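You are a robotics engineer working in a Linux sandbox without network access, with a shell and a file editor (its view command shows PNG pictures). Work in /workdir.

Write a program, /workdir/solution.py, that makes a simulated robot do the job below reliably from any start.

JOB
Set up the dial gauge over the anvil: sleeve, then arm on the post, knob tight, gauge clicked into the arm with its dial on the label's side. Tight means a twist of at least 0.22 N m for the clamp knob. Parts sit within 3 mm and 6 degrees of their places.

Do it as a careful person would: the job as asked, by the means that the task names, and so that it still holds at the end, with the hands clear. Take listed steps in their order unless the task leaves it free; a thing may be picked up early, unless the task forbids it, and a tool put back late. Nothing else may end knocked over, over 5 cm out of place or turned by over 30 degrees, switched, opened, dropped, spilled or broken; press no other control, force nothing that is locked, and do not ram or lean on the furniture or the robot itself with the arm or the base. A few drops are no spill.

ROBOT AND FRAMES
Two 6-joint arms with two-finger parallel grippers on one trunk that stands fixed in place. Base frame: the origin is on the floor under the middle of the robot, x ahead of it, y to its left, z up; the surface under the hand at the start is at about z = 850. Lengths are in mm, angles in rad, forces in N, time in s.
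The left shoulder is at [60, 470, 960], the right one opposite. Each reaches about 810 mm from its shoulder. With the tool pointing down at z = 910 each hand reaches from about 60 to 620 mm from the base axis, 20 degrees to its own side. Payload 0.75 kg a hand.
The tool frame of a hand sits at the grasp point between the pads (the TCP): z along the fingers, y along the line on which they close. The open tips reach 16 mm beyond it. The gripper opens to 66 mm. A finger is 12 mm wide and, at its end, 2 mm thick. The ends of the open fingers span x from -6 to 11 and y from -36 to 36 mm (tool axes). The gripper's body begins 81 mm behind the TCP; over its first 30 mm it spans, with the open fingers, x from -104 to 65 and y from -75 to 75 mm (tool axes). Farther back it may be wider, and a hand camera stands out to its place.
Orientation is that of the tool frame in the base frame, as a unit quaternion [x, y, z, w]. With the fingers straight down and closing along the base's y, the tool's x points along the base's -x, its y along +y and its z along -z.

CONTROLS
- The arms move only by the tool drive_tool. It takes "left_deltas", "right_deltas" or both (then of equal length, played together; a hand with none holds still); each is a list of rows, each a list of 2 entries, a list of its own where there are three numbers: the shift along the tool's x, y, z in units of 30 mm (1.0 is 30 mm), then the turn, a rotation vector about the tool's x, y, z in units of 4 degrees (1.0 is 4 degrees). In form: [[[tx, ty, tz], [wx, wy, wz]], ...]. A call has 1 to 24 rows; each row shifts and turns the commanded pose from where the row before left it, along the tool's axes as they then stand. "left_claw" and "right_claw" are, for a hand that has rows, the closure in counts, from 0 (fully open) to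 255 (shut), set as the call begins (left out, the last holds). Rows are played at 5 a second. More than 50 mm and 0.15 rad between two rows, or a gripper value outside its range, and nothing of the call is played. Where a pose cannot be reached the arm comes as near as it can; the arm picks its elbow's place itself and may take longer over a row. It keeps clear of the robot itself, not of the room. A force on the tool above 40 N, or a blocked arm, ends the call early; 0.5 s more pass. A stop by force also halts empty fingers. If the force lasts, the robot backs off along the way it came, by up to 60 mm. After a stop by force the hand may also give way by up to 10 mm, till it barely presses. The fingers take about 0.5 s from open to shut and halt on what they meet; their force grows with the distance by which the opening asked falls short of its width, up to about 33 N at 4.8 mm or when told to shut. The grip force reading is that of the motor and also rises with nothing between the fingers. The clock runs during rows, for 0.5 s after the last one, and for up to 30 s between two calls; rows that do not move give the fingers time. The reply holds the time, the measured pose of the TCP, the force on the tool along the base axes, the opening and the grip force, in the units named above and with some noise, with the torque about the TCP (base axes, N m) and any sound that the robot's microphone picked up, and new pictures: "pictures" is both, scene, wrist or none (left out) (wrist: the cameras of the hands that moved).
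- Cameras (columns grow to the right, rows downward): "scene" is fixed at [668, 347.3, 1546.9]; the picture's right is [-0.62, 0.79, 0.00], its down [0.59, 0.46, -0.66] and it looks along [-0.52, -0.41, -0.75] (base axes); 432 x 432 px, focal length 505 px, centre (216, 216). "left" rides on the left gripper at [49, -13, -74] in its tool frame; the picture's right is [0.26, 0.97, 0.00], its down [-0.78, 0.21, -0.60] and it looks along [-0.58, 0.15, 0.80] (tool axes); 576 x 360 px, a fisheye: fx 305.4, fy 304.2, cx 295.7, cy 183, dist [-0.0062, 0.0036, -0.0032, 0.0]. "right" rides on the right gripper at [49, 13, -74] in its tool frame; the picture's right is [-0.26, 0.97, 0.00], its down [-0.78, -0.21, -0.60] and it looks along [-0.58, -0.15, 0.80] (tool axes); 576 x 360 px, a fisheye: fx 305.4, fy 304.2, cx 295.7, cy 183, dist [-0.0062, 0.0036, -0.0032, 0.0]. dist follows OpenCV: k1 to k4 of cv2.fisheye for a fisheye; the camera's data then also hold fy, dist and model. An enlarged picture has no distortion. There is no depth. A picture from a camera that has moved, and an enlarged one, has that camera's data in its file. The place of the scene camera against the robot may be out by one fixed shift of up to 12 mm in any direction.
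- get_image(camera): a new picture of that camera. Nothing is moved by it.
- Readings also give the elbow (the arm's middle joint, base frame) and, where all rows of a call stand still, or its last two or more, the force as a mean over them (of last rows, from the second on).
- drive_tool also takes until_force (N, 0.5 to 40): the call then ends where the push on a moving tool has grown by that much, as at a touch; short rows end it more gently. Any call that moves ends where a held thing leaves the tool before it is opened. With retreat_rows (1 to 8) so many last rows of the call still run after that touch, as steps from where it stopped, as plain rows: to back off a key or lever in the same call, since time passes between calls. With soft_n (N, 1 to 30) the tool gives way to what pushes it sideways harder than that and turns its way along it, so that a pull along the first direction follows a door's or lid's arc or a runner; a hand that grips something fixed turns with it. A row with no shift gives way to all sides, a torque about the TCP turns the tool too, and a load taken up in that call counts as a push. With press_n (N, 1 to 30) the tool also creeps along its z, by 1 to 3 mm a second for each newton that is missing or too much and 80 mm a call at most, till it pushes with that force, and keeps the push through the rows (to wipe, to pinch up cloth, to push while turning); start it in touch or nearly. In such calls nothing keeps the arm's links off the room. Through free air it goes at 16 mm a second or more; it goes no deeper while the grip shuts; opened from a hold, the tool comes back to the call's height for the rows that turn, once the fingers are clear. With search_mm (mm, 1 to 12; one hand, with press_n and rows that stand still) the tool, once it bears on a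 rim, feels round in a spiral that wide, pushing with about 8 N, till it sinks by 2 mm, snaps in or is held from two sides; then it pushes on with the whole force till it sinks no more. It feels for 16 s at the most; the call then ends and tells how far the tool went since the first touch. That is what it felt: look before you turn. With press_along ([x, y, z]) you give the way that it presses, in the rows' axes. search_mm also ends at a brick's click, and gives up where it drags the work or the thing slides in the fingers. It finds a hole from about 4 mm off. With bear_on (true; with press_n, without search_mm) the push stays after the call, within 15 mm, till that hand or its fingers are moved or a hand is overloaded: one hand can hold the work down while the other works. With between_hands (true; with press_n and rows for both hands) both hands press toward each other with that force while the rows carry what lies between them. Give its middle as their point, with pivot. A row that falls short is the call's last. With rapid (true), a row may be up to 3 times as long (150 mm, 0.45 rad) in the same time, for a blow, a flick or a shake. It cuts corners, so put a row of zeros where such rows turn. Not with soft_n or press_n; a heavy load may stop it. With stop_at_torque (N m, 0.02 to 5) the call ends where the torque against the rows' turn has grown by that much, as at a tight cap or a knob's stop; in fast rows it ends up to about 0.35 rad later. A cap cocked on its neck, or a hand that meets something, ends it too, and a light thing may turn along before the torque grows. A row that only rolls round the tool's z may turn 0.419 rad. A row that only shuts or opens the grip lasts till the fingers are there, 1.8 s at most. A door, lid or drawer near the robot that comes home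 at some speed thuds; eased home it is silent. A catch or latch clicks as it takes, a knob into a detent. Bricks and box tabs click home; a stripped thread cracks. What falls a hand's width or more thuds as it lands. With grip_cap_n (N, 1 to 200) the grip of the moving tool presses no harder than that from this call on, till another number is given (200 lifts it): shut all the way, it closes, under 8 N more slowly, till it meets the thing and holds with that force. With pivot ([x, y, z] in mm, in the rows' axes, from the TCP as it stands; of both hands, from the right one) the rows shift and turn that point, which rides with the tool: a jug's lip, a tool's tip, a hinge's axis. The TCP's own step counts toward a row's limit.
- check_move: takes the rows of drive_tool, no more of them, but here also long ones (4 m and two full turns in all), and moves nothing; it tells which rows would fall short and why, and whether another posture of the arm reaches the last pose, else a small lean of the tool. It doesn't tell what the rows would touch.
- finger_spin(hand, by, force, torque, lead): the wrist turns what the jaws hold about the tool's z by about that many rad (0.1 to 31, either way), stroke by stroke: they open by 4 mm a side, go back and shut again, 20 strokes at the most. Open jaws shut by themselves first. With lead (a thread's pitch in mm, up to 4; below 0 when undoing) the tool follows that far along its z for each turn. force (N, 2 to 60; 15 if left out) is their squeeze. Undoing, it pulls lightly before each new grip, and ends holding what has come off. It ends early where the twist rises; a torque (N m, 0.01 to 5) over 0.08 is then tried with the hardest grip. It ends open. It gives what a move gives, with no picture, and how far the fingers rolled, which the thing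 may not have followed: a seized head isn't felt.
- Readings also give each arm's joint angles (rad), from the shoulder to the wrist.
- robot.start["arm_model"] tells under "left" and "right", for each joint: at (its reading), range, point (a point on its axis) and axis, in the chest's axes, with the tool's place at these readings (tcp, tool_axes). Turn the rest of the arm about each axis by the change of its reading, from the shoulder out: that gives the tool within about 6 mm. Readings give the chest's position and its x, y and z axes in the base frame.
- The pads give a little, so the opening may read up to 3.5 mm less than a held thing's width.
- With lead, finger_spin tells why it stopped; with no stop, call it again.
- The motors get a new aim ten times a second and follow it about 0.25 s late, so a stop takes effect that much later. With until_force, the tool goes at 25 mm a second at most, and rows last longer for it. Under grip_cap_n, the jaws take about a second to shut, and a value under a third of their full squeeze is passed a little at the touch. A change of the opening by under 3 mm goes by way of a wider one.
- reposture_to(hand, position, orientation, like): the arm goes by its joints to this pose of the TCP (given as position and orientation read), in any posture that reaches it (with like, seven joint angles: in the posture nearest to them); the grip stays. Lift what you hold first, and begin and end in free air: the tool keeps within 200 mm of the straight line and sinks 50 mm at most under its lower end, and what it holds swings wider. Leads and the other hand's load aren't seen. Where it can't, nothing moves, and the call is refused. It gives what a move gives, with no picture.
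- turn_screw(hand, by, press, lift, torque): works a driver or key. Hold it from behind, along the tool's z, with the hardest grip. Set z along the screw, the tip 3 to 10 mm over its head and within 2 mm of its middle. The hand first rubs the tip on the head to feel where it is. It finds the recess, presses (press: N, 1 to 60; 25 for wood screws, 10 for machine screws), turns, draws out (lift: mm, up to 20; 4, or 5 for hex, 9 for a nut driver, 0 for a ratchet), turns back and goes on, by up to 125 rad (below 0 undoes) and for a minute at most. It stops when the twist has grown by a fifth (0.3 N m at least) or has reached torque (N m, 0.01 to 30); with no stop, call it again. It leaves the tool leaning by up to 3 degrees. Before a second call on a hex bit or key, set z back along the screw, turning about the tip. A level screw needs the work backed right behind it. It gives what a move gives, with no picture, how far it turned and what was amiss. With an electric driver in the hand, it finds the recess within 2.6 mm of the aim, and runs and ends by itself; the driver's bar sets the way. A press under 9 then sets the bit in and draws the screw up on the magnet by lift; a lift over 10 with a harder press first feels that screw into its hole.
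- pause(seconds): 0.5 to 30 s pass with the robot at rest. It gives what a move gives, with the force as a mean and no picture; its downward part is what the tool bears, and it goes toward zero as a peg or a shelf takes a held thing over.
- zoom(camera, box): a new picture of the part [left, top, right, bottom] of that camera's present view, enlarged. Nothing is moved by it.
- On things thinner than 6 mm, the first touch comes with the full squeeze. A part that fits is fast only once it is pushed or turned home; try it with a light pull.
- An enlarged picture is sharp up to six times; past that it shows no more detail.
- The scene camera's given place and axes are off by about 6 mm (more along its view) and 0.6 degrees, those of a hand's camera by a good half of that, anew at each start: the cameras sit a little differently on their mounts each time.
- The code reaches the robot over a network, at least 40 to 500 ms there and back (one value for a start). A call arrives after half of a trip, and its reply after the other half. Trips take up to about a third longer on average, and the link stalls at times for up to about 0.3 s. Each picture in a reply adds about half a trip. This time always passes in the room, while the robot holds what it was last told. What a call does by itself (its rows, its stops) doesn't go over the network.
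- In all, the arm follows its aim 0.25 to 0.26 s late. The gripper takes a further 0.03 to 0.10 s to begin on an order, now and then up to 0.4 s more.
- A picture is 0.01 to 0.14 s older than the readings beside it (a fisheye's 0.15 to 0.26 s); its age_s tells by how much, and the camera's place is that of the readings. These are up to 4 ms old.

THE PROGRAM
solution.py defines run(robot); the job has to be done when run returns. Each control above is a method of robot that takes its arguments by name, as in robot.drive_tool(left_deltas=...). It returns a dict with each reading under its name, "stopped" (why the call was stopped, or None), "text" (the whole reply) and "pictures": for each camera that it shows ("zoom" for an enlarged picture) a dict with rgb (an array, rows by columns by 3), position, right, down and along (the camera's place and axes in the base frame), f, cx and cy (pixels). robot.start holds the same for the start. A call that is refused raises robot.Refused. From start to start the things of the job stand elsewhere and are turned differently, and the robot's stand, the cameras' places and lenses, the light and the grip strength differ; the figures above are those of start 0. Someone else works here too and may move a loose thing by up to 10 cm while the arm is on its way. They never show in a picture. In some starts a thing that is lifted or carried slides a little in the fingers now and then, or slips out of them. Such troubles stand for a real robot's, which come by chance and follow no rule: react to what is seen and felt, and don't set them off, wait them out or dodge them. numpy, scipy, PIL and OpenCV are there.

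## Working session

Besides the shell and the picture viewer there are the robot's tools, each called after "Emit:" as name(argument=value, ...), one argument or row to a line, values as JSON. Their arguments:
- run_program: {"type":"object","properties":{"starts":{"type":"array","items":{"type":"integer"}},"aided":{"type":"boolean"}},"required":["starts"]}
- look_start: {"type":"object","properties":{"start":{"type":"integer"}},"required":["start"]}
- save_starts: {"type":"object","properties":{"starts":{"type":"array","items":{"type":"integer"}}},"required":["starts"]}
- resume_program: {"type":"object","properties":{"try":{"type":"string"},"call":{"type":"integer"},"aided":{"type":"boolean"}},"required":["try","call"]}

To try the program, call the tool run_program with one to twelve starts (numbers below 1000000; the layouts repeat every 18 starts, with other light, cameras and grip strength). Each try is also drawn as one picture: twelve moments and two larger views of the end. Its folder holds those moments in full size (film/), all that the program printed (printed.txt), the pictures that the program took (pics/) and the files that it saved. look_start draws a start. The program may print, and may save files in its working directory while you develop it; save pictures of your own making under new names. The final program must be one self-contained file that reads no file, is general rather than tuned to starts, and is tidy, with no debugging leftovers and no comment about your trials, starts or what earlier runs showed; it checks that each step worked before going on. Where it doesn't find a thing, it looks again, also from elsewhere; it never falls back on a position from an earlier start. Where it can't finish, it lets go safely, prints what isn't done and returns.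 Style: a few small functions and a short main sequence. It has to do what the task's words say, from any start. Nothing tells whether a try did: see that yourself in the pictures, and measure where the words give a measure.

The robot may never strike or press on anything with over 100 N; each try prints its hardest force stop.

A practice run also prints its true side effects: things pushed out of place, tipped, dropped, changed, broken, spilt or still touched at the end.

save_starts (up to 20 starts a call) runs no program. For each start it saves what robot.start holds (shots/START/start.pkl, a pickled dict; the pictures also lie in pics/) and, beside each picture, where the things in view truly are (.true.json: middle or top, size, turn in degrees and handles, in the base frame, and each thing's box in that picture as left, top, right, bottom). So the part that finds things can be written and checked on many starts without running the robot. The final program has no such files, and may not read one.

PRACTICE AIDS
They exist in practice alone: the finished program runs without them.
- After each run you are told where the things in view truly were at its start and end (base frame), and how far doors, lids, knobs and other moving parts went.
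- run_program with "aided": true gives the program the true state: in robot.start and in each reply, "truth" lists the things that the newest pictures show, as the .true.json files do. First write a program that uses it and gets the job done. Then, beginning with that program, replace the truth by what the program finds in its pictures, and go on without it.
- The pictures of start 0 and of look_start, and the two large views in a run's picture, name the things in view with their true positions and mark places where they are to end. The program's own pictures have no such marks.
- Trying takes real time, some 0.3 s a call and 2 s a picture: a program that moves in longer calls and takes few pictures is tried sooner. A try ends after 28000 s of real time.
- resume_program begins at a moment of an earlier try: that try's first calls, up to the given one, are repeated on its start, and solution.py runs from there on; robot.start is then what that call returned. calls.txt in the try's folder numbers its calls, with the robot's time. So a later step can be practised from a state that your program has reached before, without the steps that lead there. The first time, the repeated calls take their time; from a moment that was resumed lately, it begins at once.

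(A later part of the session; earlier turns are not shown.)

```bash
cd /workdir; cat src/c_vis.py src/d_things.py
```

```text
# ---------------------------------------------------------------- shapes

# Each finish: brightness and yellowness against the bench top (log ratios), and how far its brightness can be trusted.
FINISH = {"bench": (0.0, 0.0, 0.35), "dark": (-1.3, 0.0, 0.3), "hole": (-1.8, 0.0, 0.5), "steel": (-0.2, 0.0, 0.55),
          "white": (0.1, 0.0, 0.2), "yellow": (-0.6, 1.2, 0.5), "blue": (-0.7, -0.7, 0.4), "wood": (-0.4, 0.6, 0.4)}


def edge_points(edges, place):
    """Points along edges (two ends, two face normals, whether the faces blend), with what their edge has."""
    p, q, f, g, smooth = (np.array(v) for v in zip(*edges))
    counts = np.maximum(1, (np.linalg.norm(q - p, axis=1) / 1.5 + 0.37).astype(int))
    k = np.repeat(np.arange(len(p)), counts)
    share = np.concatenate([(np.arange(n) + 0.5) / n for n in counts])
    rot = place[:3, :3].T
    return apply(place, p[k] + share[:, None] * (q - p)[k]), unit(q - p)[k] @ rot, np.stack([f, g], 1)[k] @ rot, smooth[k]


class Solid:
    """A prism along the z of its place, perhaps with a chamfered hole: points on its edges, and what it hides."""

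    def __init__(self, outline, low, high, finish, place=np.eye(4), hole=None, chamfer=0.0, glossy=False):
        self.low, self.high, self.finish, self.local = low, high, FINISH[finish], inv(place)
        loops = [np.asarray(outline, float)] + ([] if hole is None else [np.asarray(hole, float)[::-1]])
        self.corners = np.vstack(loops)
        self.sides = np.vstack([np.roll(loop, -1, 0) - loop for loop in loops])
        edges = []
        for loop, sunk in zip(loops, (0, chamfer)):
            a = np.c_[loop, np.zeros(len(loop))]
            b = np.roll(a, -1, 0)
            normals = unit(np.cross(b - a, Z))
            mouth = a.mean(0) + (a - a.mean(0)) * (1 + sunk / abs((a[0] - a.mean(0)) @ normals[0])) + high * Z
            for i, n in enumerate(normals):
                edges.append((a[i] + (high - sunk) * Z, b[i] + (high - sunk) * Z, n, Z, False))
                if sunk:
                    edges.append((mouth[i - 1], mouth[i], Z, Z, False))
                if high - low > 1:
                    edges.append((a[i] + low * Z, b[i] + low * Z, n, -Z, False))
                    edges.append((a[i] + low * Z, a[i] + (high - sunk) * Z, n, normals[i - 1], n @ normals[i - 1] > 0.5))
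        self.points, self.tangents, self.faces, self.smooth = edge_points(edges, place)
        self.glossy = np.full(len(self.points), glossy)

    def moved(self, pose, edged=True):
        """The solid at another place. Without edges it only hides what is behind it."""
        solid = copy(self)
        solid.local, solid.points = self.local @ inv(pose), apply(pose, self.points)
        solid.tangents, solid.faces = self.tangents @ pose[:3, :3].T, edged * self.faces @ pose[:3, :3].T
        return solid

    def entry(self, eye, rays):
        """Where along each ray it enters the solid (inf for a miss)."""
        eye, rays = apply(self.local, eye), rays @ self.local[:3, :3].T + 1e-9
        to, across = self.corners - eye[:2], self.sides[:, ::-1] * (1, -1)
        rate = rays[:, :2] @ across.T
        wall = (to * across).sum(1) / rate
        share = (np.outer(rays[:, 1], to[:, 0]) - np.outer(rays[:, 0], to[:, 1])) / rate
        crossed, height = (share >= 0) & (share < 1), eye[2] + wall * rays[:, 2:]
        cap = (np.where(rays[:, 2] < 0, self.high, self.low) - eye[2]) / rays[:, 2]
        on_cap = ((crossed & (wall > cap[:, None])).sum(1) % 2 == 1) & (cap > 0)
        on_wall = crossed & (wall > 0) & (height > self.low) & (height < self.high)
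        return np.minimum(np.where(on_cap, cap, np.inf), np.where(on_wall, wall, np.inf).min(1))


class Lump:
    """The convex hull of some points, to be used like a Solid."""

    def __init__(self, corners, finish):
        hull, self.finish = ConvexHull(corners), FINISH[finish]
        self.corners, self.planes = hull.points, hull.equations
        edges = [(*hull.points[np.intersect1d(hull.simplices[i], hull.simplices[j])], self.planes[i, :3], self.planes[j, :3], True)
                 for i, near in enumerate(hull.neighbors) for j in near if i < j and self.planes[i, :3] @ self.planes[j, :3] < 0.999]
        self.points, self.tangents, self.faces, self.smooth = edge_points(edges, np.eye(4))
        self.glossy = np.full(len(self.points), False)

    def entry(self, eye, rays):
        rate = rays @ self.planes[:, :3].T + 1e-12
        t = -(self.planes[:, :3] @ eye + self.planes[:, 3]) / rate
        first = np.where(rate < 0, t, -np.inf).max(1)
        return np.where((first > 0) & (first < np.where(rate > 0, t, np.inf).min(1)), first, np.inf)

    def distance(self, points):
        return (points @ self.planes[:, :3].T + self.planes[:, 3]).max(1).min(initial=np.inf)


def circle(radius, x=0.0, y=0.0, lobes=0, depth=0.0):
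    n = 70 if radius > 10 else 36
    a = np.arange(n) * 2 * np.pi / n
    r = radius - depth * (1 - np.cos(lobes * a)) / 2
    return np.c_[x + r * np.cos(a), y + r * np.sin(a)]


def rectangle(x0, x1, y0, y1):
    return [(x0, y0), (x1, y0), (x1, y1), (x0, y1)]


class Shape:
    def __init__(self, *solids):
        self.solids = solids
        for name in ("points", "tangents", "faces", "smooth", "glossy"):
            setattr(self, name, np.concatenate([getattr(s, name) for s in solids]))


# ---------------------------------------------------------------- pictures

class View:
    """An enlarged picture with its camera."""

    def __init__(self, picture):
        self.rgb = picture["rgb"]
        axes = np.column_stack([picture["right"], picture["down"], picture["along"]])
        self.pose = frame(Rotation.from_matrix(axes).as_matrix(), picture["position"])
        self.f, self.centre = picture["f"], np.array([picture["cx"], picture["cy"]]) - 0.5
        r, g, b = self.rgb.astype(np.float32).transpose(2, 0, 1) + 12
        light = (r + g + b) / 3
        self.tone = np.dstack([light, (r + g) / 2 - b]) / cv2.GaussianBlur(light, (0, 0), 25)[..., None]
        self.blurred = {}

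    def project(self, points):
        return self.centre + self.f * points[..., :2] / np.maximum(points[..., 2:], 1e-3)

    def rays(self, pixels):
        return np.concatenate([(pixels - self.centre) / self.f, np.ones(pixels.shape[:-1] + (1,))], -1)

    def holds(self, pixels, rim=3):
        return ((pixels > rim) & (pixels < np.array(self.rgb.shape[1::-1]) - 1 - rim)).all(-1)

    def sample(self, pixels, blur):
        if blur not in self.blurred:
            self.blurred[blur] = cv2.GaussianBlur(self.tone, (0, 0), blur)
        p = pixels.astype(np.float32)
        return cv2.remap(self.blurred[blur], p[..., 0], p[..., 1], cv2.INTER_LINEAR, borderMode=cv2.BORDER_REPLICATE)


def first_hits(things, rays):
    """For rays from the camera: the depth, the finish and the number of the first of the things that each meets."""
    depth, finish = np.full(len(rays), np.inf), np.tile(FINISH["bench"], (len(rays), 1))
    which = np.full(len(rays), -1)
    for k, (shape, pose) in enumerate(things):
        eye, turned = inv(pose)[:3, 3], rays @ pose[:3, :3]
        for solid in shape.solids:
            t = solid.entry(eye, turned)
            nearer = t < depth
            depth[nearer], finish[nearer], which[nearer] = t[nearer], solid.finish, k
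    return depth, finish, which


class Edges:
    """The edge points of a shape that a view shows, and the step in tone to be expected at each."""

    def __init__(self, view, shape, pose, others=(), most=500):
        # A glossy face that is seen at a flat angle mirrors the bench and shows no edge of its own.
        facing = np.einsum("nij,nj->ni", shape.faces, unit(inv(pose)[:3, 3] - shape.points)) > 0.4 * shape.glossy[:, None]
        points = apply(pose, shape.points)
        keep = np.flatnonzero(np.where(shape.smooth, facing[:, 0] != facing[:, 1], facing.any(1))
                              & (points[:, 2] > 15) & view.holds(view.project(points)))
        keep = keep[np.linspace(0, len(keep) - 1, min(most, len(keep))).astype(int)]
        self.view, self.points, self.tangents = view, shape.points[keep], shape.tangents[keep]
        points, pixels, normals = self.placed(pose)
        rays = view.rays(np.vstack([pixels + 1.5 * normals, pixels - 1.5 * normals]))
        depth, finish, _ = (v.reshape(2, len(keep), *v.shape[1:]) for v in first_hits([(shape, pose), *others], rays))
        before = (points[:, 2] - 1.0 - depth) * view.f / points[:, 2]
        seen = (before.max(0) < 12) & (before.min(0) < 1.5)
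        if others:
            rays = view.rays(np.vstack([pixels + k * normals for k in (-8, 8)]))
            seen &= first_hits(others, rays)[0].reshape(2, -1).min(0) > points[:, 2]
        step = finish[0, :, :2] - finish[1, :, :2]
        step[np.abs(step[:, 0]) < finish[:, :, 2].sum(0), 0] = 0
        step[:, 0] *= np.where(step[:, 1] == 0, 1, 0.3)
        self.points, self.tangents, self.step = self.points[seen], self.tangents[seen], unit(step[seen])
        self.signed = self.step.any(1)

    def placed(self, pose):
        points = apply(pose, self.points)
        pixels = self.view.project(points)
        along = unit(self.view.project(points + 0.1 * self.tangents @ pose[:3, :3].T) - pixels)
        return points, pixels, np.c_[along[:, 1], -along[:, 0]]

    def strength(self, pixels, normals, reach):
        """How well the picture shows each expected step, at places up to reach pixels to either side."""
        stride = max(0.5, reach / 10)
        offsets = np.arange(-round(reach / stride) - 2, round(reach / stride) + 3) * stride
        tone = self.view.sample(pixels[:, None] + offsets[:, None] * normals[:, None], max(0.9, 0.8 * stride))
        slope = (tone[:, 2:] - tone[:, :-2]) * max(1.0, 0.9 / stride)
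        signed = np.maximum((slope * self.step[:, None]).sum(2), 0)
        return offsets[1:-1], np.where(self.signed[:, None], signed, np.abs(slope[..., 0]))

    def match(self, pose, reach):
        """For each point: how far off the picture's edge lies, its weight, and how a change of pose moves the point."""
        points, pixels, normals = self.placed(pose)
        offsets, strength = self.strength(pixels, normals, reach)
        before, peak, after = strength[:, :-2], strength[:, 1:-1], strength[:, 2:]
        merit = np.where((peak >= before) & (peak > after), np.sqrt(peak), 0) * np.exp(-0.7 * (offsets[1:-1] / reach) ** 2)
        at = np.arange(len(points)), merit.argmax(1)
        bend = np.minimum(before[at] - 2 * peak[at] + after[at], -1e-9)
        off = offsets[1:-1][at[1]] + np.clip((before[at] - after[at]) / bend / 2, -0.5, 0.5) * (offsets[1] - offsets[0])
        weight = np.clip(peak[at] / 0.12 - 0.15, 0, 1) * (merit[at] > 0) * np.where(self.signed, 1, 0.5)
        pull = np.c_[normals, -(normals * points[:, :2]).sum(1) / points[:, 2]] * self.view.f / points[:, 2:]
        pull = pull @ pose[:3, :3]
        return off, weight, np.c_[pull, np.cross(self.points, pull)]

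    def agreement(self, pose, reach):
        """The share of the points that have an edge of the picture close by."""
        if len(self.points) < 15:
            return 0.0
        off, weight, _ = self.match(pose, reach)
        return (weight * np.exp(-(2 * off / reach) ** 2)).sum() / np.where(self.signed, 1, 0.5).sum()


def doubt(pose, across, up, tilt, yaw, pivot=None):
    """The prior for a pose that may be out by so many mm and degrees, along and about the room's axes at a pivot."""
    axes = np.kron(np.eye(2), pose[:3, :3])
    if pivot is not None:
        axes[:3, 3:] = np.cross(pose[:3, :3].T, pivot - pose[:3, 3]).T
    return axes.T @ np.diag(1 / np.r_[across, across, up, np.radians([tilt, tilt, yaw])] ** 2) @ axes


def fit(view, shape, guess, prior, others=(), reaches=(12, 8, 5, 3, 2)):
    """The pose of a shape in the camera's frame, drawn to the picture's edges, and the share of them that fits."""
    pose = guess = rigid(guess)
    for reach in reaches:
        edges = Edges(view, shape, pose, others)
        if len(edges.points) < 15:
            return pose, 0.0
        for _ in range(3):
            off, weight, jacobian = edges.match(pose, reach)
            change, away = np.zeros(6), step_of(inv(guess) @ pose)
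            for width in (1.0, 0.5, 0.3):
                w = weight / (1 + ((off - jacobian @ change) / (width * reach)) ** 2) ** 2 / (1 + reach ** 2 / 4)
                change = np.linalg.solve(jacobian.T @ (w[:, None] * jacobian) + prior, jacobian.T @ (w * off) - prior @ away)
            pose = pose @ motion(change)
    return pose, edges.agreement(pose, 3)


class Slopes:
    """The steps in tone of some images, for finding an outline by trying it at many shifts."""

    PAD = 70

    def __init__(self, *tones):
        slopes = [np.nan_to_num(np.dstack(np.gradient(cv2.GaussianBlur(t, (0, 0), 1.0), axis=(1, 0)))) for t in tones]
        self.slopes = [np.pad(s / (np.linalg.norm(s, axis=2, keepdims=True) + 0.04), [(self.PAD,) * 2] * 2 + [(0, 0)]) for s in slopes]
        self.known = {}

    def response(self, angle, step):
        """How much each pixel, in the best of the images, looks like a step in the direction of an angle."""
        if (angle, step) not in self.known:
            mixes = np.kron(turn(Z, -angle)[:2, :2], step if any(step) else (1, 0))
            across, along = np.array([cv2.transform(slope, mixes) for slope in self.slopes]).transpose(3, 0, 1, 2)
            fitting = np.maximum(across, 0) ** 2 if any(step) else 0.5 * across ** 2
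            self.known[angle, step] = (fitting - 0.6 * along ** 2).max(0)
        return self.known[angle, step]

    def vote(self, pixels, normals, steps, span):
        """The mean response of some edge points at shifts of up to span (columns, rows)."""
        angles = np.round(np.arctan2(normals[:, 1], normals[:, 0]) * 8 / np.pi) * np.pi / 8
        total = sum(self.response(angle, tuple(np.round(step * 2) / 2))[v:v + 2 * span[1] + 1, u:u + 2 * span[0] + 1]
                    for (u, v), angle, step in zip(np.rint(pixels).astype(int) + self.PAD - span, angles, steps))
        return total / np.where(steps.any(1), 1, 0.5).sum()


def locate(view, shape, guess, prior, others, angle):
    """As fit, for a guess that may be off by the given angle as the camera sees it."""
    edges = Edges(view, shape, guess, others, most=160)
    if len(edges.points) < 15:
        return guess, 0.0
    points, pixels, normals = edges.placed(guess)
    shrink = float(np.clip(np.ptp(pixels, axis=0).max() / 70, 2, 6))
    tone = cv2.resize(view.tone, None, fx=1 / shrink, fy=1 / shrink, interpolation=cv2.INTER_AREA)
    span, middle = min(int(angle * view.f / shrink) + 1, Slopes.PAD - 2), points.mean(0)
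    fits = [fit(view, shape, guess, prior, others, (5, 3, 2))]
    votes = Slopes(tone).vote((pixels + 0.5) / shrink - 0.5, normals, edges.step, (span, span))
    for _ in range(2):
        v, u = np.unravel_index(votes.argmax(), votes.shape)
        moved = view.rays(view.project(middle) + (np.array([u, v]) - span) * shrink) * middle[2]
        fits.append(fit(view, shape, shift(*(moved - middle)) @ guess, prior, others, (18, 12, 8, 5, 3, 2)))
        votes[max(v - 3, 0):v + 4, max(u - 3, 0):u + 4] = 0
    return max(fits, key=lambda f: f[1])


# ---------------------------------------------------------------- the things of the job

BENCH = 850.0
POST, ANVIL = 38.0, -34.0
FACING = turn(Y, -np.pi / 2)

# Stand: origin under its middle, label toward -x. Arm: origin under its square hole, bar along x.
# Gauge: origin in the middle of its body, stem down, dial toward -x.
STAND = Shape(Solid(rectangle(-42, 42, -62, 62), 0, 38.2, "dark", glossy=True),
              Solid(circle(16, 0, ANVIL), 43.9, 44.8, "steel"),
              Solid(rectangle(-8.5, 8.5, POST - 8.5, POST + 8.5), 38.2, 90.8, "steel"),
              Solid(circle(4, 0, POST), 90.8, 103.3, "steel"),
              Solid(circle(3, 0, POST), 104.9, 105, "steel"),
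              Solid(rectangle(12.5, 29, -45.3, 45.3), 42, 42.2, "white", FACING, glossy=True))
REST = Shape(Solid(rectangle(-32, 32, -32, 32), 0, 52, "wood"), Solid(circle(4.65), 52, 52.1, "hole"))
SLEEVE = Shape(Solid(circle(17), 0, 35, "yellow", hole=circle(12.35), chamfer=1.2))
ARM = Shape(Solid(rectangle(-15.8, 30.3, -16, 16), 0, 17.6, "blue", hole=rectangle(-9.3, 9.3, -9.3, 9.3), chamfer=1.4),
            Solid(rectangle(30.3, 83, -10.9, 10.9), 0, 17.6, "blue", hole=circle(4.2, POST - ANVIL)),
            Solid(circle(8.5, POST - ANVIL), 17.6, 17.7, "yellow", hole=circle(5.6, POST - ANVIL)))
KNOB = Shape(Solid(-circle(17, lobes=7, depth=2.3), 14.1, 25.6, "dark"), Solid(circle(11), 0, 14.1, "dark"))
CASE = Shape(Solid(circle(27.1), -8.6, 7, "steel", FACING), Solid(circle(28), 7, 11, "dark", FACING),
             Solid(circle(25.3), 11, 11.2, "white", FACING))
SPINDLE = Shape(Solid(circle(7), -32.2, -26, "steel"), Solid(circle(4), -54.4, -32.2, "steel"),
                Solid(circle(1.55), -77.3, -54.4, "steel"), Solid(circle(2.6), 26, 33.9, "steel"),
                Solid(rectangle(0, 19, -0.4, 0.4), 11.2, 11.3, "dark", FACING))
GAUGE = Shape(*CASE.solids, *SPINDLE.solids)

# Where the parts sit on the stand, and the gauge in the arm and in its rest. The arm droops till it is clamped.
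SLEEVE_SEAT = shift(0, POST, 40)
ARM_SEAT = shift(0, POST, 75) @ turn(Z, -np.pi / 2)
DROOP = shift(17) @ turn(Y, 0.05) @ shift(-17)
KNOB_SEAT, THREAD, TURNS = shift(0, POST, 93), 8.0, 6.0
IN_ARM = shift(POST - ANVIL, 0, 50) @ turn(Z, np.pi / 2)
IN_REST = shift(z=84.3)

OPEN = 66.0
LEANS = (0, 10, -10, 18, -18, 26, -26, 34, -34)

# A way to be held: the tool's pose, the width held, the opening to come with, its worth, and whether it serves to fit the part.
Grasp = namedtuple("Grasp", "tool width opening worth fits")
# A way to lie on the bench: the pose, the heights of the outline seen from above, and the turn after which it repeats.
# For a part that has fallen over, also the tipped poses in which to let go of it, so that it settles toward its feet.
Lie = namedtuple("Lie", "pose heights period tipped", defaults=[()])


class Thing:
    """A thing of the job: its shape, its ways to lie and to be held, the turns that leave it alike, and where it is.

    A part also has a seat on the stand, and a mouth: the height over that seat at which it begins to go in.
    Guises are the shapes that it may show when it has rolled.
    """

    def __init__(self, name, shape, lies, grasps=(), seat=None, mouth=0.0, twins=(np.eye(4),), guises=()):
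        self.name, self.lies, self.grasps, self.seat, self.mouth, self.twins = name, lies, grasps, seat, mouth, twins
        self.reshape(shape)
        self.pose = self.hint = None
        self.guises, self.upset, self.failed = guises, False, []

    def reshape(self, shape):
        filled = np.vstack([s.points.mean(0) + k * (s.points - s.points.mean(0)) for s in shape.solids for k in (1, 0.5)])
        self.shape, self.cloud = shape, filled[np.unique(np.floor(filled / 4), axis=0, return_index=True)[1]]

    def lie(self, pose):
        return max(self.lies, key=lambda lie: lie.pose[2, :3] @ pose[2, :3])

    def put(self, pose):
        """Take this pose, set flat on the bench if it is nearly so. True if it is."""
        lie = self.lie(pose)
        foot = pose @ inv(lie.pose)
        flat = foot[2, 2] > np.cos(0.09) and abs(foot[2, 3] - BENCH) < 9
        self.pose = shift(*foot[:2, 3], BENCH) @ turn(Z, yaw_of(foot)) @ lie.pose if flat else pose
        return flat

    def lose(self):
        """Forget where the thing is and how it lies."""
        if self.pose is not None:
            self.pose, self.hint, self.upset = None, self.pose[:2, 3], True


def leaning(place, lean, depth, flip=0, along=3.0):
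    """A tool pose that comes down the z of a place and closes along its y, leaning by so many degrees."""
    return place @ turn(Y, np.radians(180 - lean)) @ turn(Z, np.radians(flip)) @ shift(-along, 0, depth)


def from_above(place, width, depth, flips=(0,), worth=0, fits=True):
    return [Grasp(leaning(place, lean, depth, flip), width, width + spare, worth - abs(lean) / 4 + spare - 16, fits)
            for lean in LEANS for flip in flips for spare in (16, 8)]


def from_aside(place, width, depth, leans):
    """Grasps for a part that has fallen over."""
    return [Grasp(leaning(place, -lean, depth, flip), width, width + spare, spare - 24, False)
            for lean in leans for flip in (0, 180) for spare in (16, 8)]


def tilted(shape, *degrees, axis=-Y):
    """The poses of a shape on the bench, tilted by some angles."""
    turns = [turn(axis, np.radians(angle)) for angle in degrees]
    return [shift(z=-apply(tilt, shape.points)[:, 2].min()) @ tilt for tilt in turns]


def spins(count):
    return [turn(Z, k * 2 * np.pi / count) for k in range(count)]


def make_sleeve():
    lies = [Lie(np.eye(4), (35,), 10), Lie(*tilted(SLEEVE, 90), (17, 26), 180, tilted(SLEEVE, 12, 168))]
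    grasps = from_above(shift(z=22), 34, -5) + from_aside(shift(z=17.5), 34, -6, (48, 54, 70, 90, 110, 126, 132))
    return Thing("sleeve", SLEEVE, lies, grasps, SLEEVE_SEAT, 51, spins(24))


def make_arm():
    lies = [Lie(np.eye(4), (18,), 360), Lie(*tilted(ARM, 180), (18,), 360, tilted(ARM, 65))]
    grasps = from_above(shift(-2, 0, 11), 32, -8, (0, 180)) + from_aside(shift(66, 0, 7), 22, -9, (144, 150, 165, 180, 200))
    for x in (42, 58):
        grasps += from_above(shift(x, 0, 11), 22, -9, (0, 180), -8, False)
    for side in (1, -1):
        lies.append(Lie(*tilted(ARM, 90, axis=side * X), (30,), 360, tilted(ARM, 42, axis=side * X)))
        grasps += from_above(shift(20, 8 * side, 8.8) @ turn(X, -side * np.pi / 2), 17.6, -8, (0, 180), -8, False)
    return Thing("arm", ARM, lies, grasps, ARM_SEAT, 16)


def make_knob():
    lies = [Lie(np.eye(4), (24,), 50), Lie(*tilted(KNOB, 180), (8,), 50, tilted(KNOB, 100))]
    lies += [Lie(pose, (16, 24), 360, tilted(KNOB, 8)) for pose in tilted(KNOB, 68, 90)]
    grasps = (from_above(shift(z=20), 33, -6) + from_aside(shift(z=20), 33, -7, (44, 50, 70, 90, 110))
              + from_aside(shift(z=5), 22, -10, (142, 148, 165, 180)))
    guises = [Shape(*(solid.moved(spin) for solid in KNOB.solids)) for spin in spins(42)[:6]]
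    return Thing("knob", KNOB, lies, grasps, KNOB_SEAT @ shift(z=THREAD), 5, spins(24), guises)


def make_gauge():
    lies = [Lie(shift(z=10) @ inv(FACING), (21,), 10), Lie(shift(z=11) @ FACING, (20,), 10)]
    grasps = [Grasp(leaning(turn(X, np.radians(roll)) @ FACING, lean, depth, flip), 56, OPEN, depth / 3 - abs(roll) / 10, True)
              for roll in range(-48, 49, 12) for lean in range(-40, 221, 10) for depth in (-10.5, -2) for flip in (0, 180)]
    return Thing("gauge", GAUGE, lies, grasps, ARM_SEAT @ IN_ARM, 48)
```

```bash
cd /workdir; cat src/e_hand.py src/f_look.py src/f_m_find.py
```

```text
# ---------------------------------------------------------------- the hands

PICTURE = [108, 0, 468, 360]


def finger_lumps(width, sections):
    """Both fingers between two cross-sections, each given as z, its span in x and its span outward from the pad."""
    corners = np.array([(x, width / 2 + y, z) for z, xs, ys in sections for x in xs for y in ys])
    return [Lump(corners * (1, side, 1), "dark") for side in (1, -1)]


@lru_cache(None)
def gripper(width):
    """The finger tips, the finger roots, the body and the camera, in the tool's frame."""
    tips = finger_lumps(width, [(16, (-1.3, 9.07), (0, 0.01)), (-38, (-19.75, 18.85), (4.85, 27.2))])
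    roots = finger_lumps(width, [(-32, (-18, 17), (5, 24)), (-50, (-24, 31), (6, 33)), (-81, (-24, 31), (2, 42))])
    boxes = [((-104, 65), (-75, 75), (-140, -81)), ((30, 72), (-36, 36), (-100, -66))]
    return tips + roots + [Lump(list(product(*box)), "dark") for box in boxes]


class Hand:
    """One arm. Its poses are true ones: the readings are corrected by what its camera has seen of the stand."""

    def __init__(self, robot, side):
        self.robot, self.side, self.sign = robot, side, 1 if side == "left" else -1
        self.take(robot.start)
        self.given_mount = self.mount = inv(self.read) @ View(robot.start["pictures"][side]).pose
        self.offset, self.twist, self.calibrated = np.zeros(3), np.eye(3), 0.0
        self.held = self.grip = self.grasp = self.white = None
        self.clicked = False
        self.restart()

    def take(self, reply):
        self.read = frame(Rotation.from_quat(reply[self.side + "_orientation"]).as_matrix(), reply[self.side + "_position"])
        self.width, self.reply = reply[self.side + "_width"], reply

    def restart(self):
        """Go on from where the hand stands."""
        self.command, self.aim = self.read, inverse(self.side, self.read)
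        self.anchor, self.sense, self.bias = self.aim, np.zeros(6), np.zeros(6)

    @property
    def pose(self):
        return frame(self.twist @ self.read[:3, :3], self.read[:3, 3] + self.offset)

    def learn(self, pose, read):
        """Take this as the true pose of the tool at a reading."""
        self.offset, self.twist = pose[:3, 3] - read[:3, 3], rigid(pose @ inv(read))[:3, :3]
        if self.held:
            self.held.pose = self.pose @ self.grip

    def joints(self, pose):
        return inverse(self.side, frame(self.twist.T @ pose[:3, :3], pose[:3, 3] - self.offset))

    def pose_at(self, joints):
        read = forward(self.side, joints)
        return frame(self.twist @ read[:3, :3], read[:3, 3] + self.offset)

    def row(self, joints):
        """The next row on the way to some joint angles. It leads each joint by the play that friction gives it."""
        going = joints - self.anchor
        moves = (going * self.sense > 0) | (np.abs(going) > 0.002)
        self.sense, self.anchor = np.where(moves, np.sign(going), self.sense), np.where(moves, joints, self.anchor)
        play = np.radians([0.27, 0.58 + 0.5 * joints[1], 0.45, 0.15, 0.17, 0.25])
        step = step_of(inv(self.command) @ forward(self.side, joints + self.bias + play * self.sense))
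        step /= max(1, np.linalg.norm(step[:3]) / 48, np.linalg.norm(step[3:]) / 0.145)
        self.command, self.aim = self.command @ motion(step), joints
        return [(step[:3] / 30).tolist(), (step[3:] / np.radians(4)).tolist()]

    def drive(self, rows, opening=None, **options):
        options[self.side + "_deltas"] = rows
        if opening is not None:
            options[self.side + "_claw"] = int(round(255 * (1 - min(opening, OPEN) / OPEN)))
        try:
            self.take(self.robot.drive_tool(**options))
        except self.robot.Refused as refusal:
            raise Trouble(f"a move of the {self.side} hand was refused: {refusal}") from None
        heard = self.reply.get("heard") or ""
        self.clicked = "snap" in heard or self.clicked and "pop" not in heard
        if self.reply["stopped"]:
            self.restart()
        if self.held:
            self.held.pose = self.pose @ self.grip
            if self.width < self.grasp.width - 7:
                raise Trouble(f"the {self.held.name} slipped out of the {self.side} hand")
        return self.reply["stopped"]

    def follow(self, path, opening=None):
        for first in range(0, len(path), 24):
            stopped = self.drive([self.row(q) for q in path[first:first + 24]], opening)
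            if stopped:
                raise Trouble(f"the {self.side} hand was stopped: {stopped}")

    def trim(self, gain=0.8):
        """Make up for what the joints are short of their aim."""
        self.bias = self.bias + gain * (self.aim - inverse(self.side, self.read))

    def line(self, goal, stride=12.0, opening=None):
        start = self.pose_at(self.aim)
        way = step_of(inv(start) @ goal)
        count = int(max(np.linalg.norm(way[:3]) / stride, np.linalg.norm(way[3:]) / 0.07)) + 1
        self.follow([self.joints(start @ motion(way * (k + 1) / count)) for k in range(count)], opening)

    def settle(self, goal, within=0.8, tries=5):
        """Come to a nearby pose with each joint's play taken up the way it will turn on going down."""
        if np.linalg.norm(step_of(inv(self.pose_at(self.aim)) @ goal) * (1, 1, 1, 150, 150, 150)) > 6:
            self.line(goal)
        joints = self.joints(goal)
        back = np.radians([0.45, 0.6, 0.6, 0.5, 0.5, 0.5]) * np.where(self.joints(shift(z=-10) @ goal) > joints, 1, -1)
        for _ in range(tries):
            self.follow([joints - k * back for k in (1, 1, 0.6, 0.3, 0, 0)])
            if np.linalg.norm((self.pose - goal)[:3, 3] * (1, 1, 0.3)) < within:
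                break
            self.trim(0.7)

    def glide(self, goal):
        """Go slowly up or down to a pose, and make up once for where the joints stick."""
        way = np.sign(goal[2, 3] - self.pose[2, 3])
        self.line(goal, 7 + way)
        if way * (goal - self.pose)[2, 3] > 1.5:
            self.trim()
            self.follow([self.aim] * 2)

    def lifted(self, joints, level):
        """The joint angles, with the shoulder turned back till the hand and its load are above a level."""
        points = np.vstack([lump.corners for lump in gripper(OPEN)] + ([apply(self.grip, self.held.cloud)] if self.held else []))
        for back in np.arange(0, 0.9, 0.005):
            raised = joints - (0, back, 0, 0, 0, 0)
            if apply(self.pose_at(raised), points)[:, 2].min() > level:
                break
        return raised

    def travel(self, goal, level, opening=None):
        """Up to a level, across by the joints, and down to the goal."""
        start, end = self.aim, self.joints(goal)
        if joint_margin(end) < 0:
            raise Trouble(f"the {self.side} hand cannot reach its goal")
        over = [self.lifted(start + (end - start) * k, level) for k in np.linspace(0, 1, 12)]
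        self.follow(self.paced([start] + over) + [over[-1]], opening)
        self.trim()
        self.follow(self.paced([over[-1], end]) + [end])
        self.trim()

    def paced(self, corners):
        """Joint angles along a path, a gentle row apart."""
        steps = np.array([step_of(inv(forward(self.side, a)) @ forward(self.side, b)) for a, b in zip(corners, corners[1:])])
        along = np.r_[0, np.cumsum(np.maximum(np.linalg.norm(steps[:, :3], axis=1) / 22, np.linalg.norm(steps[:, 3:], axis=1) / 0.11))]
        marks = np.linspace(0, along[-1], int(along[-1]) + 2)[1:]
        return list(np.array([np.interp(marks, along, q) for q in np.transpose(corners)]).T)

    def jaws(self, opening, rows=4):
        self.follow([self.aim] * rows, opening)

    def press(self, force, way=10, **options):
        """Go straight down, at least so far if nothing is met, and bear with a force."""
        rows = [[[0, 0, 0], [0, 0, 0]]] * min(24, int(way / 3) + 5)
        self.drive(rows, press_n=force, press_along=(-self.pose[2, :3]).tolist(), **options)
        self.restart()

    def ease(self):
        """Take the push of a press off what the hand bears on: a stop by touch sets the command back to the hand's pose."""
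        if not self.reply["stopped"]:
            self.drive([[(-self.pose[2, :3] / 30).tolist(), [0, 0, 0]]] * 6, until_force=0.8)
            self.restart()

    def torque(self):
        """The torque that the wrist reads against a clockwise turn about the upright."""
        return self.reply[self.side + "_wrist_torque"][2]

    def picture(self):
        view = View(self.robot.zoom(camera=self.side, box=PICTURE)["pictures"]["zoom"])
        self.read = view.pose @ inv(self.given_mount)
        view.pose = self.pose @ self.mount
        return view

    def fingers(self):
        """The fingers as the camera has them."""
        return Shape(*gripper(round(self.width))[:4]), inv(self.mount)

    def calibrate(self, view):
        """Find how the camera sits on its mount from a view of the open fingers."""
        lumps, given = gripper(OPEN), inv(self.given_mount)
        for guess in (shift(z=z) @ given for z in (0, -5, 5, -10, 10)):
            prior, roots = doubt(self.pose, 3, 3, 0.3, 0.3), [(Shape(*lumps[2:4]), guess)]
            found, score = locate(view, Shape(*lumps[:2]), guess, prior, roots, 0.1)
            if score > self.calibrated:
                self.mount, self.calibrated = inv(found), score
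        view.pose = self.pose @ self.mount


# ---------------------------------------------------------------- looking

FAINT, FITS, FOUND, PLAIN = 0.33, 0.4, 0.52, 0.64
NEAR = (1.5, 1.5, 0.3, 0.3), None
CELL = 1.6
GRID = np.stack(np.meshgrid(np.arange(160, 640, CELL), np.arange(-400, 440, CELL), [BENCH], indexing="ij"), -1)[:, :, 0]


def best_of(sights):
    return max(sights, key=lambda sight: sight[0])


def covered(view, things):
    """The pixels of a view that some things cover, with a little to spare."""
    mask = np.zeros(view.rgb.shape[:2], np.uint8)
    for shape, pose in things:
        for solid in shape.solids:
            points = apply(pose, solid.points)
            if (points[:, 2] > 5).sum() > 2:
                cv2.fillConvexPoly(mask, cv2.convexHull(view.project(points[points[:, 2] > 5]).astype(np.int32)), 1)
    return cv2.dilate(mask, np.ones((9, 9))) > 0


def onto_grid(view, image, hidden, height=0):
    """An image of a view, laid out on the bench's grid for what lies at the given height; nan where it isn't seen."""
    pixels = view.project(apply(inv(view.pose), GRID + height * Z)).astype(np.float32)
    image = cv2.GaussianBlur(image, (0, 0), 1.2)
    image[hidden] = np.nan
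    return cv2.remap(image, pixels, None, cv2.INTER_LINEAR, borderValue=(np.nan,) * 4)


class Cell:
    """The two hands and what is known of the bench."""

    def __init__(self, robot):
        self.hands = [Hand(robot, side) for side in ("left", "right")]
        self.stand = Thing("stand", STAND, [Lie(np.eye(4), (39, 0), 360)])
        self.rest = Thing("rest", REST, [Lie(np.eye(4), (52,), 90)])
        self.sleeve, self.arm, self.knob, self.gauge = make_sleeve(), make_arm(), make_knob(), make_gauge()
        self.things = [self.stand, self.rest, self.sleeve, self.arm, self.knob, self.gauge]
        self.mounted, self.turns_left = {}, TURNS
        self.palest = self.latest = np.full(GRID.shape[:2], np.nan, np.float32)

    def mount(self, part, place):
        """Count a part as a piece of the stand, or with no place as a thing of its own. Only the arm is a guide to the eye."""
        self.mounted.pop(part, None)
        if place is not None:
            self.mounted[part], part.pose = place, None
        added = [s.moved(at, t is self.arm) for t, at in self.mounted.items() for s in t.shape.solids]
        self.stand.reshape(Shape(*STAND.solids, *added))

    def free_hands(self):
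        return [hand for hand in self.hands if not hand.held]

    def others(self, thing):
        return [t for t in self.things if t is not thing and t.pose is not None]

    def neighbours(self, thing):
        own = cKDTree(apply(thing.pose, thing.cloud))
        return [t for t in self.others(thing) if own.query(apply(t.pose, t.cloud))[0].min() < 30]

    def obstacles(self, thing):
        return np.vstack([apply(t.pose, t.cloud) for t in self.others(thing)] + [[(400, 0, BENCH)]])

    def level(self):
        """A height at which a hand passes over all that stands on the bench."""
        standing = [t for t in self.others(None) if all(hand.held is not t for hand in self.hands)]
        return max([apply(t.pose, t.cloud)[:, 2].max() for t in standing] + [BENCH + 120]) + 22

    def hiders(self, hand, view, thing):
        """What else a view may show, with its poses in the camera's frame."""
        return [(t.shape, inv(view.pose) @ t.pose) for t in self.others(thing)] + [hand.fingers()]

    def chart(self, hand, view):
        """Note how pale the bench is where a view shows it: clutter, and what lies beyond its edge, is darker."""
        pale = onto_grid(view, view.rgb.min(2).astype(np.float32), covered(view, self.hiders(hand, view, None)))
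        if hand.white is None:
            hand.white = np.nanpercentile(pale[np.linalg.norm(GRID - self.stand.pose[:3, 3], axis=2) < 150], 70)
        self.palest = np.fmax(self.palest, pale / hand.white)
        self.latest = np.where(np.isnan(pale), self.latest, pale / hand.white)

    def clutter(self):
        return GRID[::2, ::2][self.latest[::2, ::2] < 0.28] + 16 * Z

    def room(self):
        """For each place, how far the bare bench reaches round it. Small patches that a thing has hidden count as bare."""
        bare = (self.palest > 0.62).astype(np.uint8)
        enclosed = cv2.morphologyEx(bare, cv2.MORPH_CLOSE, cv2.getStructuringElement(cv2.MORPH_ELLIPSE, (45, 45)))
        return cv2.distanceTransform(np.where(np.isnan(self.palest), enclosed, bare), cv2.DIST_L2, 3) * CELL

    def sight(self, hand, view, thing, prior, angle):
        """How well a view shows a thing that is about where it was thought to be, and at what pose."""
        view.pose = hand.pose @ hand.mount
        guess, hiders = inv(view.pose) @ thing.pose, self.hiders(hand, view, thing)
        if len(Edges(view, thing.shape, guess, hiders).points) < 50:
            return 0.0, thing.pose
        shapes = thing.guises if thing.guises and thing.lie(thing.pose).tipped else [thing.shape]
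        fits = {s: locate(view, s, guess, prior, hiders, angle) if angle else fit(view, s, guess, prior, hiders) for s in shapes}
        thing.shape = max(fits, key=lambda shape: fits[shape][1])
        pose, score = fits[thing.shape]
        return score, view.pose @ pose

    def look(self, hand):
        """A new picture, with the held thing's place in the hand brought up to date: it may have slid or swung."""
        view, thing, sights = hand.picture(), hand.held, []
        if thing is None:
            return view
        for swing in (0, 12, -12, 24, -24, 36, -36):
            thing.pose = hand.pose @ shift(3, 0, 8) @ turn(Y, np.radians(swing)) @ shift(-3, 0, -8) @ hand.grip
            sights.append(self.sight(hand, view, thing, doubt(thing.pose, 3, 3, 4, 3), 0.1))
            if sights[-1][0] > PLAIN:
                break
        score, pose = best_of(sights) if best_of(sights)[0] > max(FOUND, sights[0][0] + 0.04) else sights[0]
        if score < FAINT:
            thing.pose = hand.pose @ hand.grip
            raise Trouble(f"the {thing.name} is not seen in the {hand.side} hand")
        thing.pose, hand.grip = pose, inv(hand.pose) @ pose
        return view

    def bearings(self, hand, view, thing, spread=(5, 5, 2, 2), angle=0.1):
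        """Correct the hand's pose by a thing whose pose is known. True if the view shows it."""
        score, found = self.sight(hand, view, thing, doubt(thing.pose, *spread, hand.pose[:3, 3]), angle)
        if score > FITS:
            hand.learn(thing.pose @ inv(found) @ hand.pose, hand.read)
            view.pose = hand.pose @ hand.mount
        return score > FITS

    def track(self, hand, view, thing, spread=(8, 3, 1.5, 5), angle=0.12):
        """Correct the pose of a thing. True if the view shows it."""
        score, found = self.sight(hand, view, thing, doubt(thing.pose, *spread), angle)
        if score > FITS:
            thing.put(found)
        return score > FITS


# ---------------------------------------------------------------- finding

SPOTS = [(420, 0), (310, 130), (310, -130), (460, 170), (460, -170), (350, 280), (290, 0), (500, 0)]
# The sides to look from: degrees round the spot, and degrees from a slanting view toward one from overhead.
SIDES = [(45, 0), (180, 30), (100, 0), (270, 30), (-10, 0), (150, 0), (-60, 0)]


def likely_poses(view, hidden, shape, lie):
    """The few poses at which the outline of a shape, lying one way, best matches a view."""
    far, span, found = 4000.0, np.array(GRID.shape[1::-1]) // 2, []
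    plan = View({"rgb": np.zeros(GRID.shape), "position": GRID[0, 0] + (lie.heights[0] + far) * Z,
                 "right": Y, "down": X, "along": -Z, "f": far / CELL, "cx": 0.5, "cy": 0.5})
    slopes = Slopes(*(onto_grid(view, view.tone, hidden, height) for height in lie.heights))
    middle = apply(lie.pose, shape.points).mean(0) * (1, 1, 0)
    for yaw in np.radians(np.arange(0, lie.period, 10)):
        pose = shift(*GRID[span[1], span[0]]) @ turn(Z, yaw) @ shift(*-middle) @ lie.pose
        edges = Edges(plan, shape, inv(plan.pose) @ pose, most=120)
        votes = slopes.vote(*edges.placed(inv(plan.pose) @ pose)[1:], edges.step, span)
        for _ in range(6):
            v, u = np.unravel_index(votes.argmax(), votes.shape)
            found.append((votes[v, u], shift((v - span[1]) * CELL, (u - span[0]) * CELL) @ pose))
            votes[max(v - 12, 0):v + 13, max(u - 12, 0):u + 13] = 0
    kept = []
    for _, pose in sorted(found, key=lambda f: -f[0]):
        if len(kept) < 6 and all(np.linalg.norm(step_of(inv(pose) @ other) * (1, 1, 1, 14, 14, 14)) > 20 for other in kept):
            kept.append(pose)
    return kept


def search(view, shape, poses, hiders, tilt):
    """Of the fits from some poses, the best: its score, scaled down by how much of the thing is hidden, and its pose."""
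    sights = []
    for pose in poses:
        found, score = locate(view, shape, inv(view.pose) @ pose, doubt(pose, 10, 2 * tilt, tilt, 10), hiders, 0.04)
        shown = (len(Edges(view, shape, found, hiders).points) / max(len(Edges(view, shape, found).points), 1)
                 * view.holds(view.project(apply(found, shape.points))).mean())
        sights.append((score * np.sqrt(shown), view.pose @ found))
    return best_of(sights)


def with_spindle(view, pose, hiders):
    """The pose of a gauge's case, turned about the dial to where a view shows the spindle; None if that is not plain."""
    turns, evidence = np.radians(np.arange(0, 360, 2.5)), []
    for angle in turns:
        turned = inv(view.pose) @ pose @ turn(X, angle)
        edges = Edges(view, SPINDLE, turned, hiders + [(CASE, turned)])
        evidence.append((edges.agreement(turned, 3) - 0.15) * len(edges.points))
    best = np.argmax(evidence)
    rival = np.array(evidence)[np.abs(wrap(turns - turns[best])) > 0.3].max()
    return pose @ turn(X, turns[best]) if evidence[best] > max(14, 1.4 * rival) else None


def with_ring(view, pose, hiders):
    """The pose of the arm, turned over if need be so that its top is the face with the ring; None if that is not plain."""
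    seen = inv(view.pose) @ pose
    from_top = inv(seen)[2, 3] > 0
    ring, plain = (apply(seen @ shift(x, 0, 17.6 * from_top), np.c_[circle(7), np.zeros(36)]) for x in (POST - ANVIL, 50))
    shown = view.holds(view.project(ring)) & (first_hits(hiders, ring / ring[:, 2:])[0] > ring[:, 2])
    if shown.mean() < 0.5 or abs(unit(ring[0]) @ seen[:3, 2]) < 0.25:
        return None
    tones = (view.sample(view.project(points)[None, shown], 0.9)[0] for points in (ring, plain))
    ring, plain = (np.median(tone[:, 1] / tone[:, 0]) for tone in tones)
    return pose if (ring - plain > 0.18) == from_top else pose @ shift(z=17.6) @ turn(X, np.pi)


def propped(view, shape, pose, hiders):
    """As search, for a thing that may lean on another: from a pose tilted to each side in turn."""
    starts = [frame(at=pose[:3, 3]) @ spin @ turn(X, 0.26) @ inv(spin) @ frame(pose[:3, :3]) for spin in spins(6)]
    fits = [fit(view, shape, inv(view.pose) @ start, doubt(start, 10, 8, 5, 10), hiders, (14, 8, 4)) for start in starts]
    return search(view, shape, [view.pose @ max(fits, key=lambda f: f[1])[0]], hiders, 5)


def scan_holders(cell, view, hiders):
    """As search, for the gauge upright in its rest or in the arm."""
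    holders = [] if cell.rest.pose is None else [cell.rest.pose @ IN_REST]
    holders += [cell.stand.pose @ cell.gauge.seat] if cell.arm in cell.mounted else []
    sights = [(0.0, np.eye(4))]
    for holder in holders:
        standing = [inv(view.pose) @ holder @ spin for spin in spins(48)]
        standing.sort(key=lambda p: -Edges(view, CASE, p, hiders).agreement(p, 6))
        sights.append(search(view, CASE, [view.pose @ p for p in standing[:4]], hiders, 1))
    return best_of(sights)


def scan_for_gauge(cell, view, hiders):
    """As search, for the gauge anywhere. On the bench it is told by its case, not seen edge-on, and then by its spindle."""
    hidden, upright = covered(view, hiders), scan_holders(cell, view, hiders)
    cases = [search(view, CASE, [pose], hiders, 4) for lie in cell.gauge.lies for pose in likely_poses(view, hidden, CASE, lie)]
    cases += [propped(view, CASE, pose, hiders) for score, pose in cases if 0.25 < score < 0.6]
    cases = [(score, pose) for score, pose in cases
             if abs(pose[2, 0]) > 0.88 and abs(pose[:3, 0] @ unit((pose - view.pose)[:3, 3])) > 0.45]
    for score, pose in sorted(cases, key=lambda case: -case[0])[:4]:
        turned = with_spindle(view, pose, hiders) if score > max(FOUND, upright[0]) else None
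        whole = (0.0, pose) if turned is None else search(view, GAUGE, [turned], hiders, 3)
        if whole[0] > FOUND:
            return whole
    return best_of([upright] + [(min(score, FOUND - 0.01 / score), pose) for score, pose in cases if score])


def scan_for_solid(cell, view, hiders, thing):
    """As search, for a thing anywhere on the bench or on its seat. One that was upset may lie in any way."""
    hidden, outline = covered(view, hiders), Shape(*thing.shape.solids[:3])
    poses = [pose for lie in thing.lies if thing.upset or not lie.tipped for pose in likely_poses(view, hidden, outline, lie)]
    poses += [] if thing.seat is None else [cell.stand.pose @ thing.seat @ spin for spin in thing.twins[:3]]
    score, pose = search(view, thing.shape, poses, hiders, 5 if thing is cell.stand else 3 if thing.upset else 1.5)
    if thing is cell.stand:
        return search(view, thing.shape, [pose @ spin for spin in spins(4)], hiders, 5)
    turned = with_ring(view, pose, hiders) if thing is cell.arm else pose
    return (min(score, FOUND), pose) if turned is None else (score, turned)


def scan(cell, hand, view, thing):
    """The pose at which a view shows a thing that may be anywhere, or None. A near miss is kept as a hint."""
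    hiders = cell.hiders(hand, view, thing)
    score, pose = scan_for_gauge(cell, view, hiders) if thing is cell.gauge else scan_for_solid(cell, view, hiders, thing)
    if score > FOUND - 0.06:
        thing.hint = pose[:2, 3]
    return pose if score > FOUND else None


def take_in(cell, hand, view):
    """Look in a view for every thing whose place is not known."""
    for thing in cell.things:
        if thing.pose is None and thing not in cell.mounted:
            found = scan(cell, hand, view, thing)
            if found is not None:
                thing.put(found)
    cell.chart(hand, view)


def lookouts(cell, thing, hands):
    """Hands and poses to look from: at a thing's hint and all over the bench by turns, each time from a new side."""
    tried = []
    for spot in SPOTS * 2:
        for point in ([spot] if thing.hint is None else [thing.hint, spot]):
            for (yaw, pitch), hand in product(np.radians(SIDES), sorted(hands, key=lambda h: -h.sign * point[1])):
                pose = shift(*point, BENCH) @ turn(Z, -hand.sign * yaw) @ turn(Y, pitch) @ shift(-115, 0, 215) @ turn(Y, 3.0)
                new = all(np.linalg.norm(step_of(inv(pose) @ old) * (1, 1, 1, 90, 90, 90)) > 60 for old in tried)
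                if new and pose[0, 3] > 150 and joint_margin(hand.joints(pose)) > 0.1:
                    tried.append(pose)
                    yield hand, pose
                    break


def find(cell, thing, looks=32):
    """Look from one place after another till the place of a thing is known."""
    for hand, pose in islice(lookouts(cell, thing, cell.free_hands()), looks):
        if thing.pose is not None:
            return
        go(cell, hand, pose, OPEN)
        view = cell.look(hand)
        cell.bearings(hand, view, cell.stand)
        take_in(cell, hand, view)


def sight_stand(cell, hand):
    """A view of the stand, the tool's reading with it, and the camera's pose in the stand's frame."""
    for count, (_, pose) in enumerate(lookouts(cell, cell.stand, [hand])):
        go(cell, hand, pose, OPEN)
        view = hand.picture()
        hand.calibrate(view)
        found = scan(cell, hand, view, cell.stand) if hand.calibrated > 0.6 or count > 3 else None
        if found is not None:
            return view, hand.read, inv(found) @ view.pose
    raise Impasse(f"the {hand.side} camera did not find the stand")


def find_stand(cell):
    """Find the stand with each free hand and put it where they agree best. All else is measured from it."""
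    hands = cell.free_hands()
    views, readings, cameras = zip(*(sight_stand(cell, hand) for hand in hands))
    thought, seen = (np.array([complex(*apply(pose, x * X)[:2]) for pose in poses for x in (-40, 40)])
                     for poses in ([view.pose for view in views], cameras))
    yaw = np.angle(np.vdot(seen - seen.mean(), thought - thought.mean()))
    middle = thought.mean() - np.exp(1j * yaw) * seen.mean()
    cell.stand.pose = shift(middle.real, middle.imag, BENCH) @ turn(Z, yaw)
    for hand, view, reading, camera in zip(hands, views, readings, cameras):
        view.pose = cell.stand.pose @ camera
        hand.learn(view.pose @ inv(hand.mount), reading)
        take_in(cell, hand, view)


def survey(cell):
    """Look for every thing whose place is not known. One that stays hidden may show up once others are out of the way."""
    if cell.stand.pose is None:
        find_stand(cell)
    for thing in cell.things:
        if thing not in cell.mounted:
            find(cell, thing, 10)
            thing.upset = thing.upset or thing.pose is None
```

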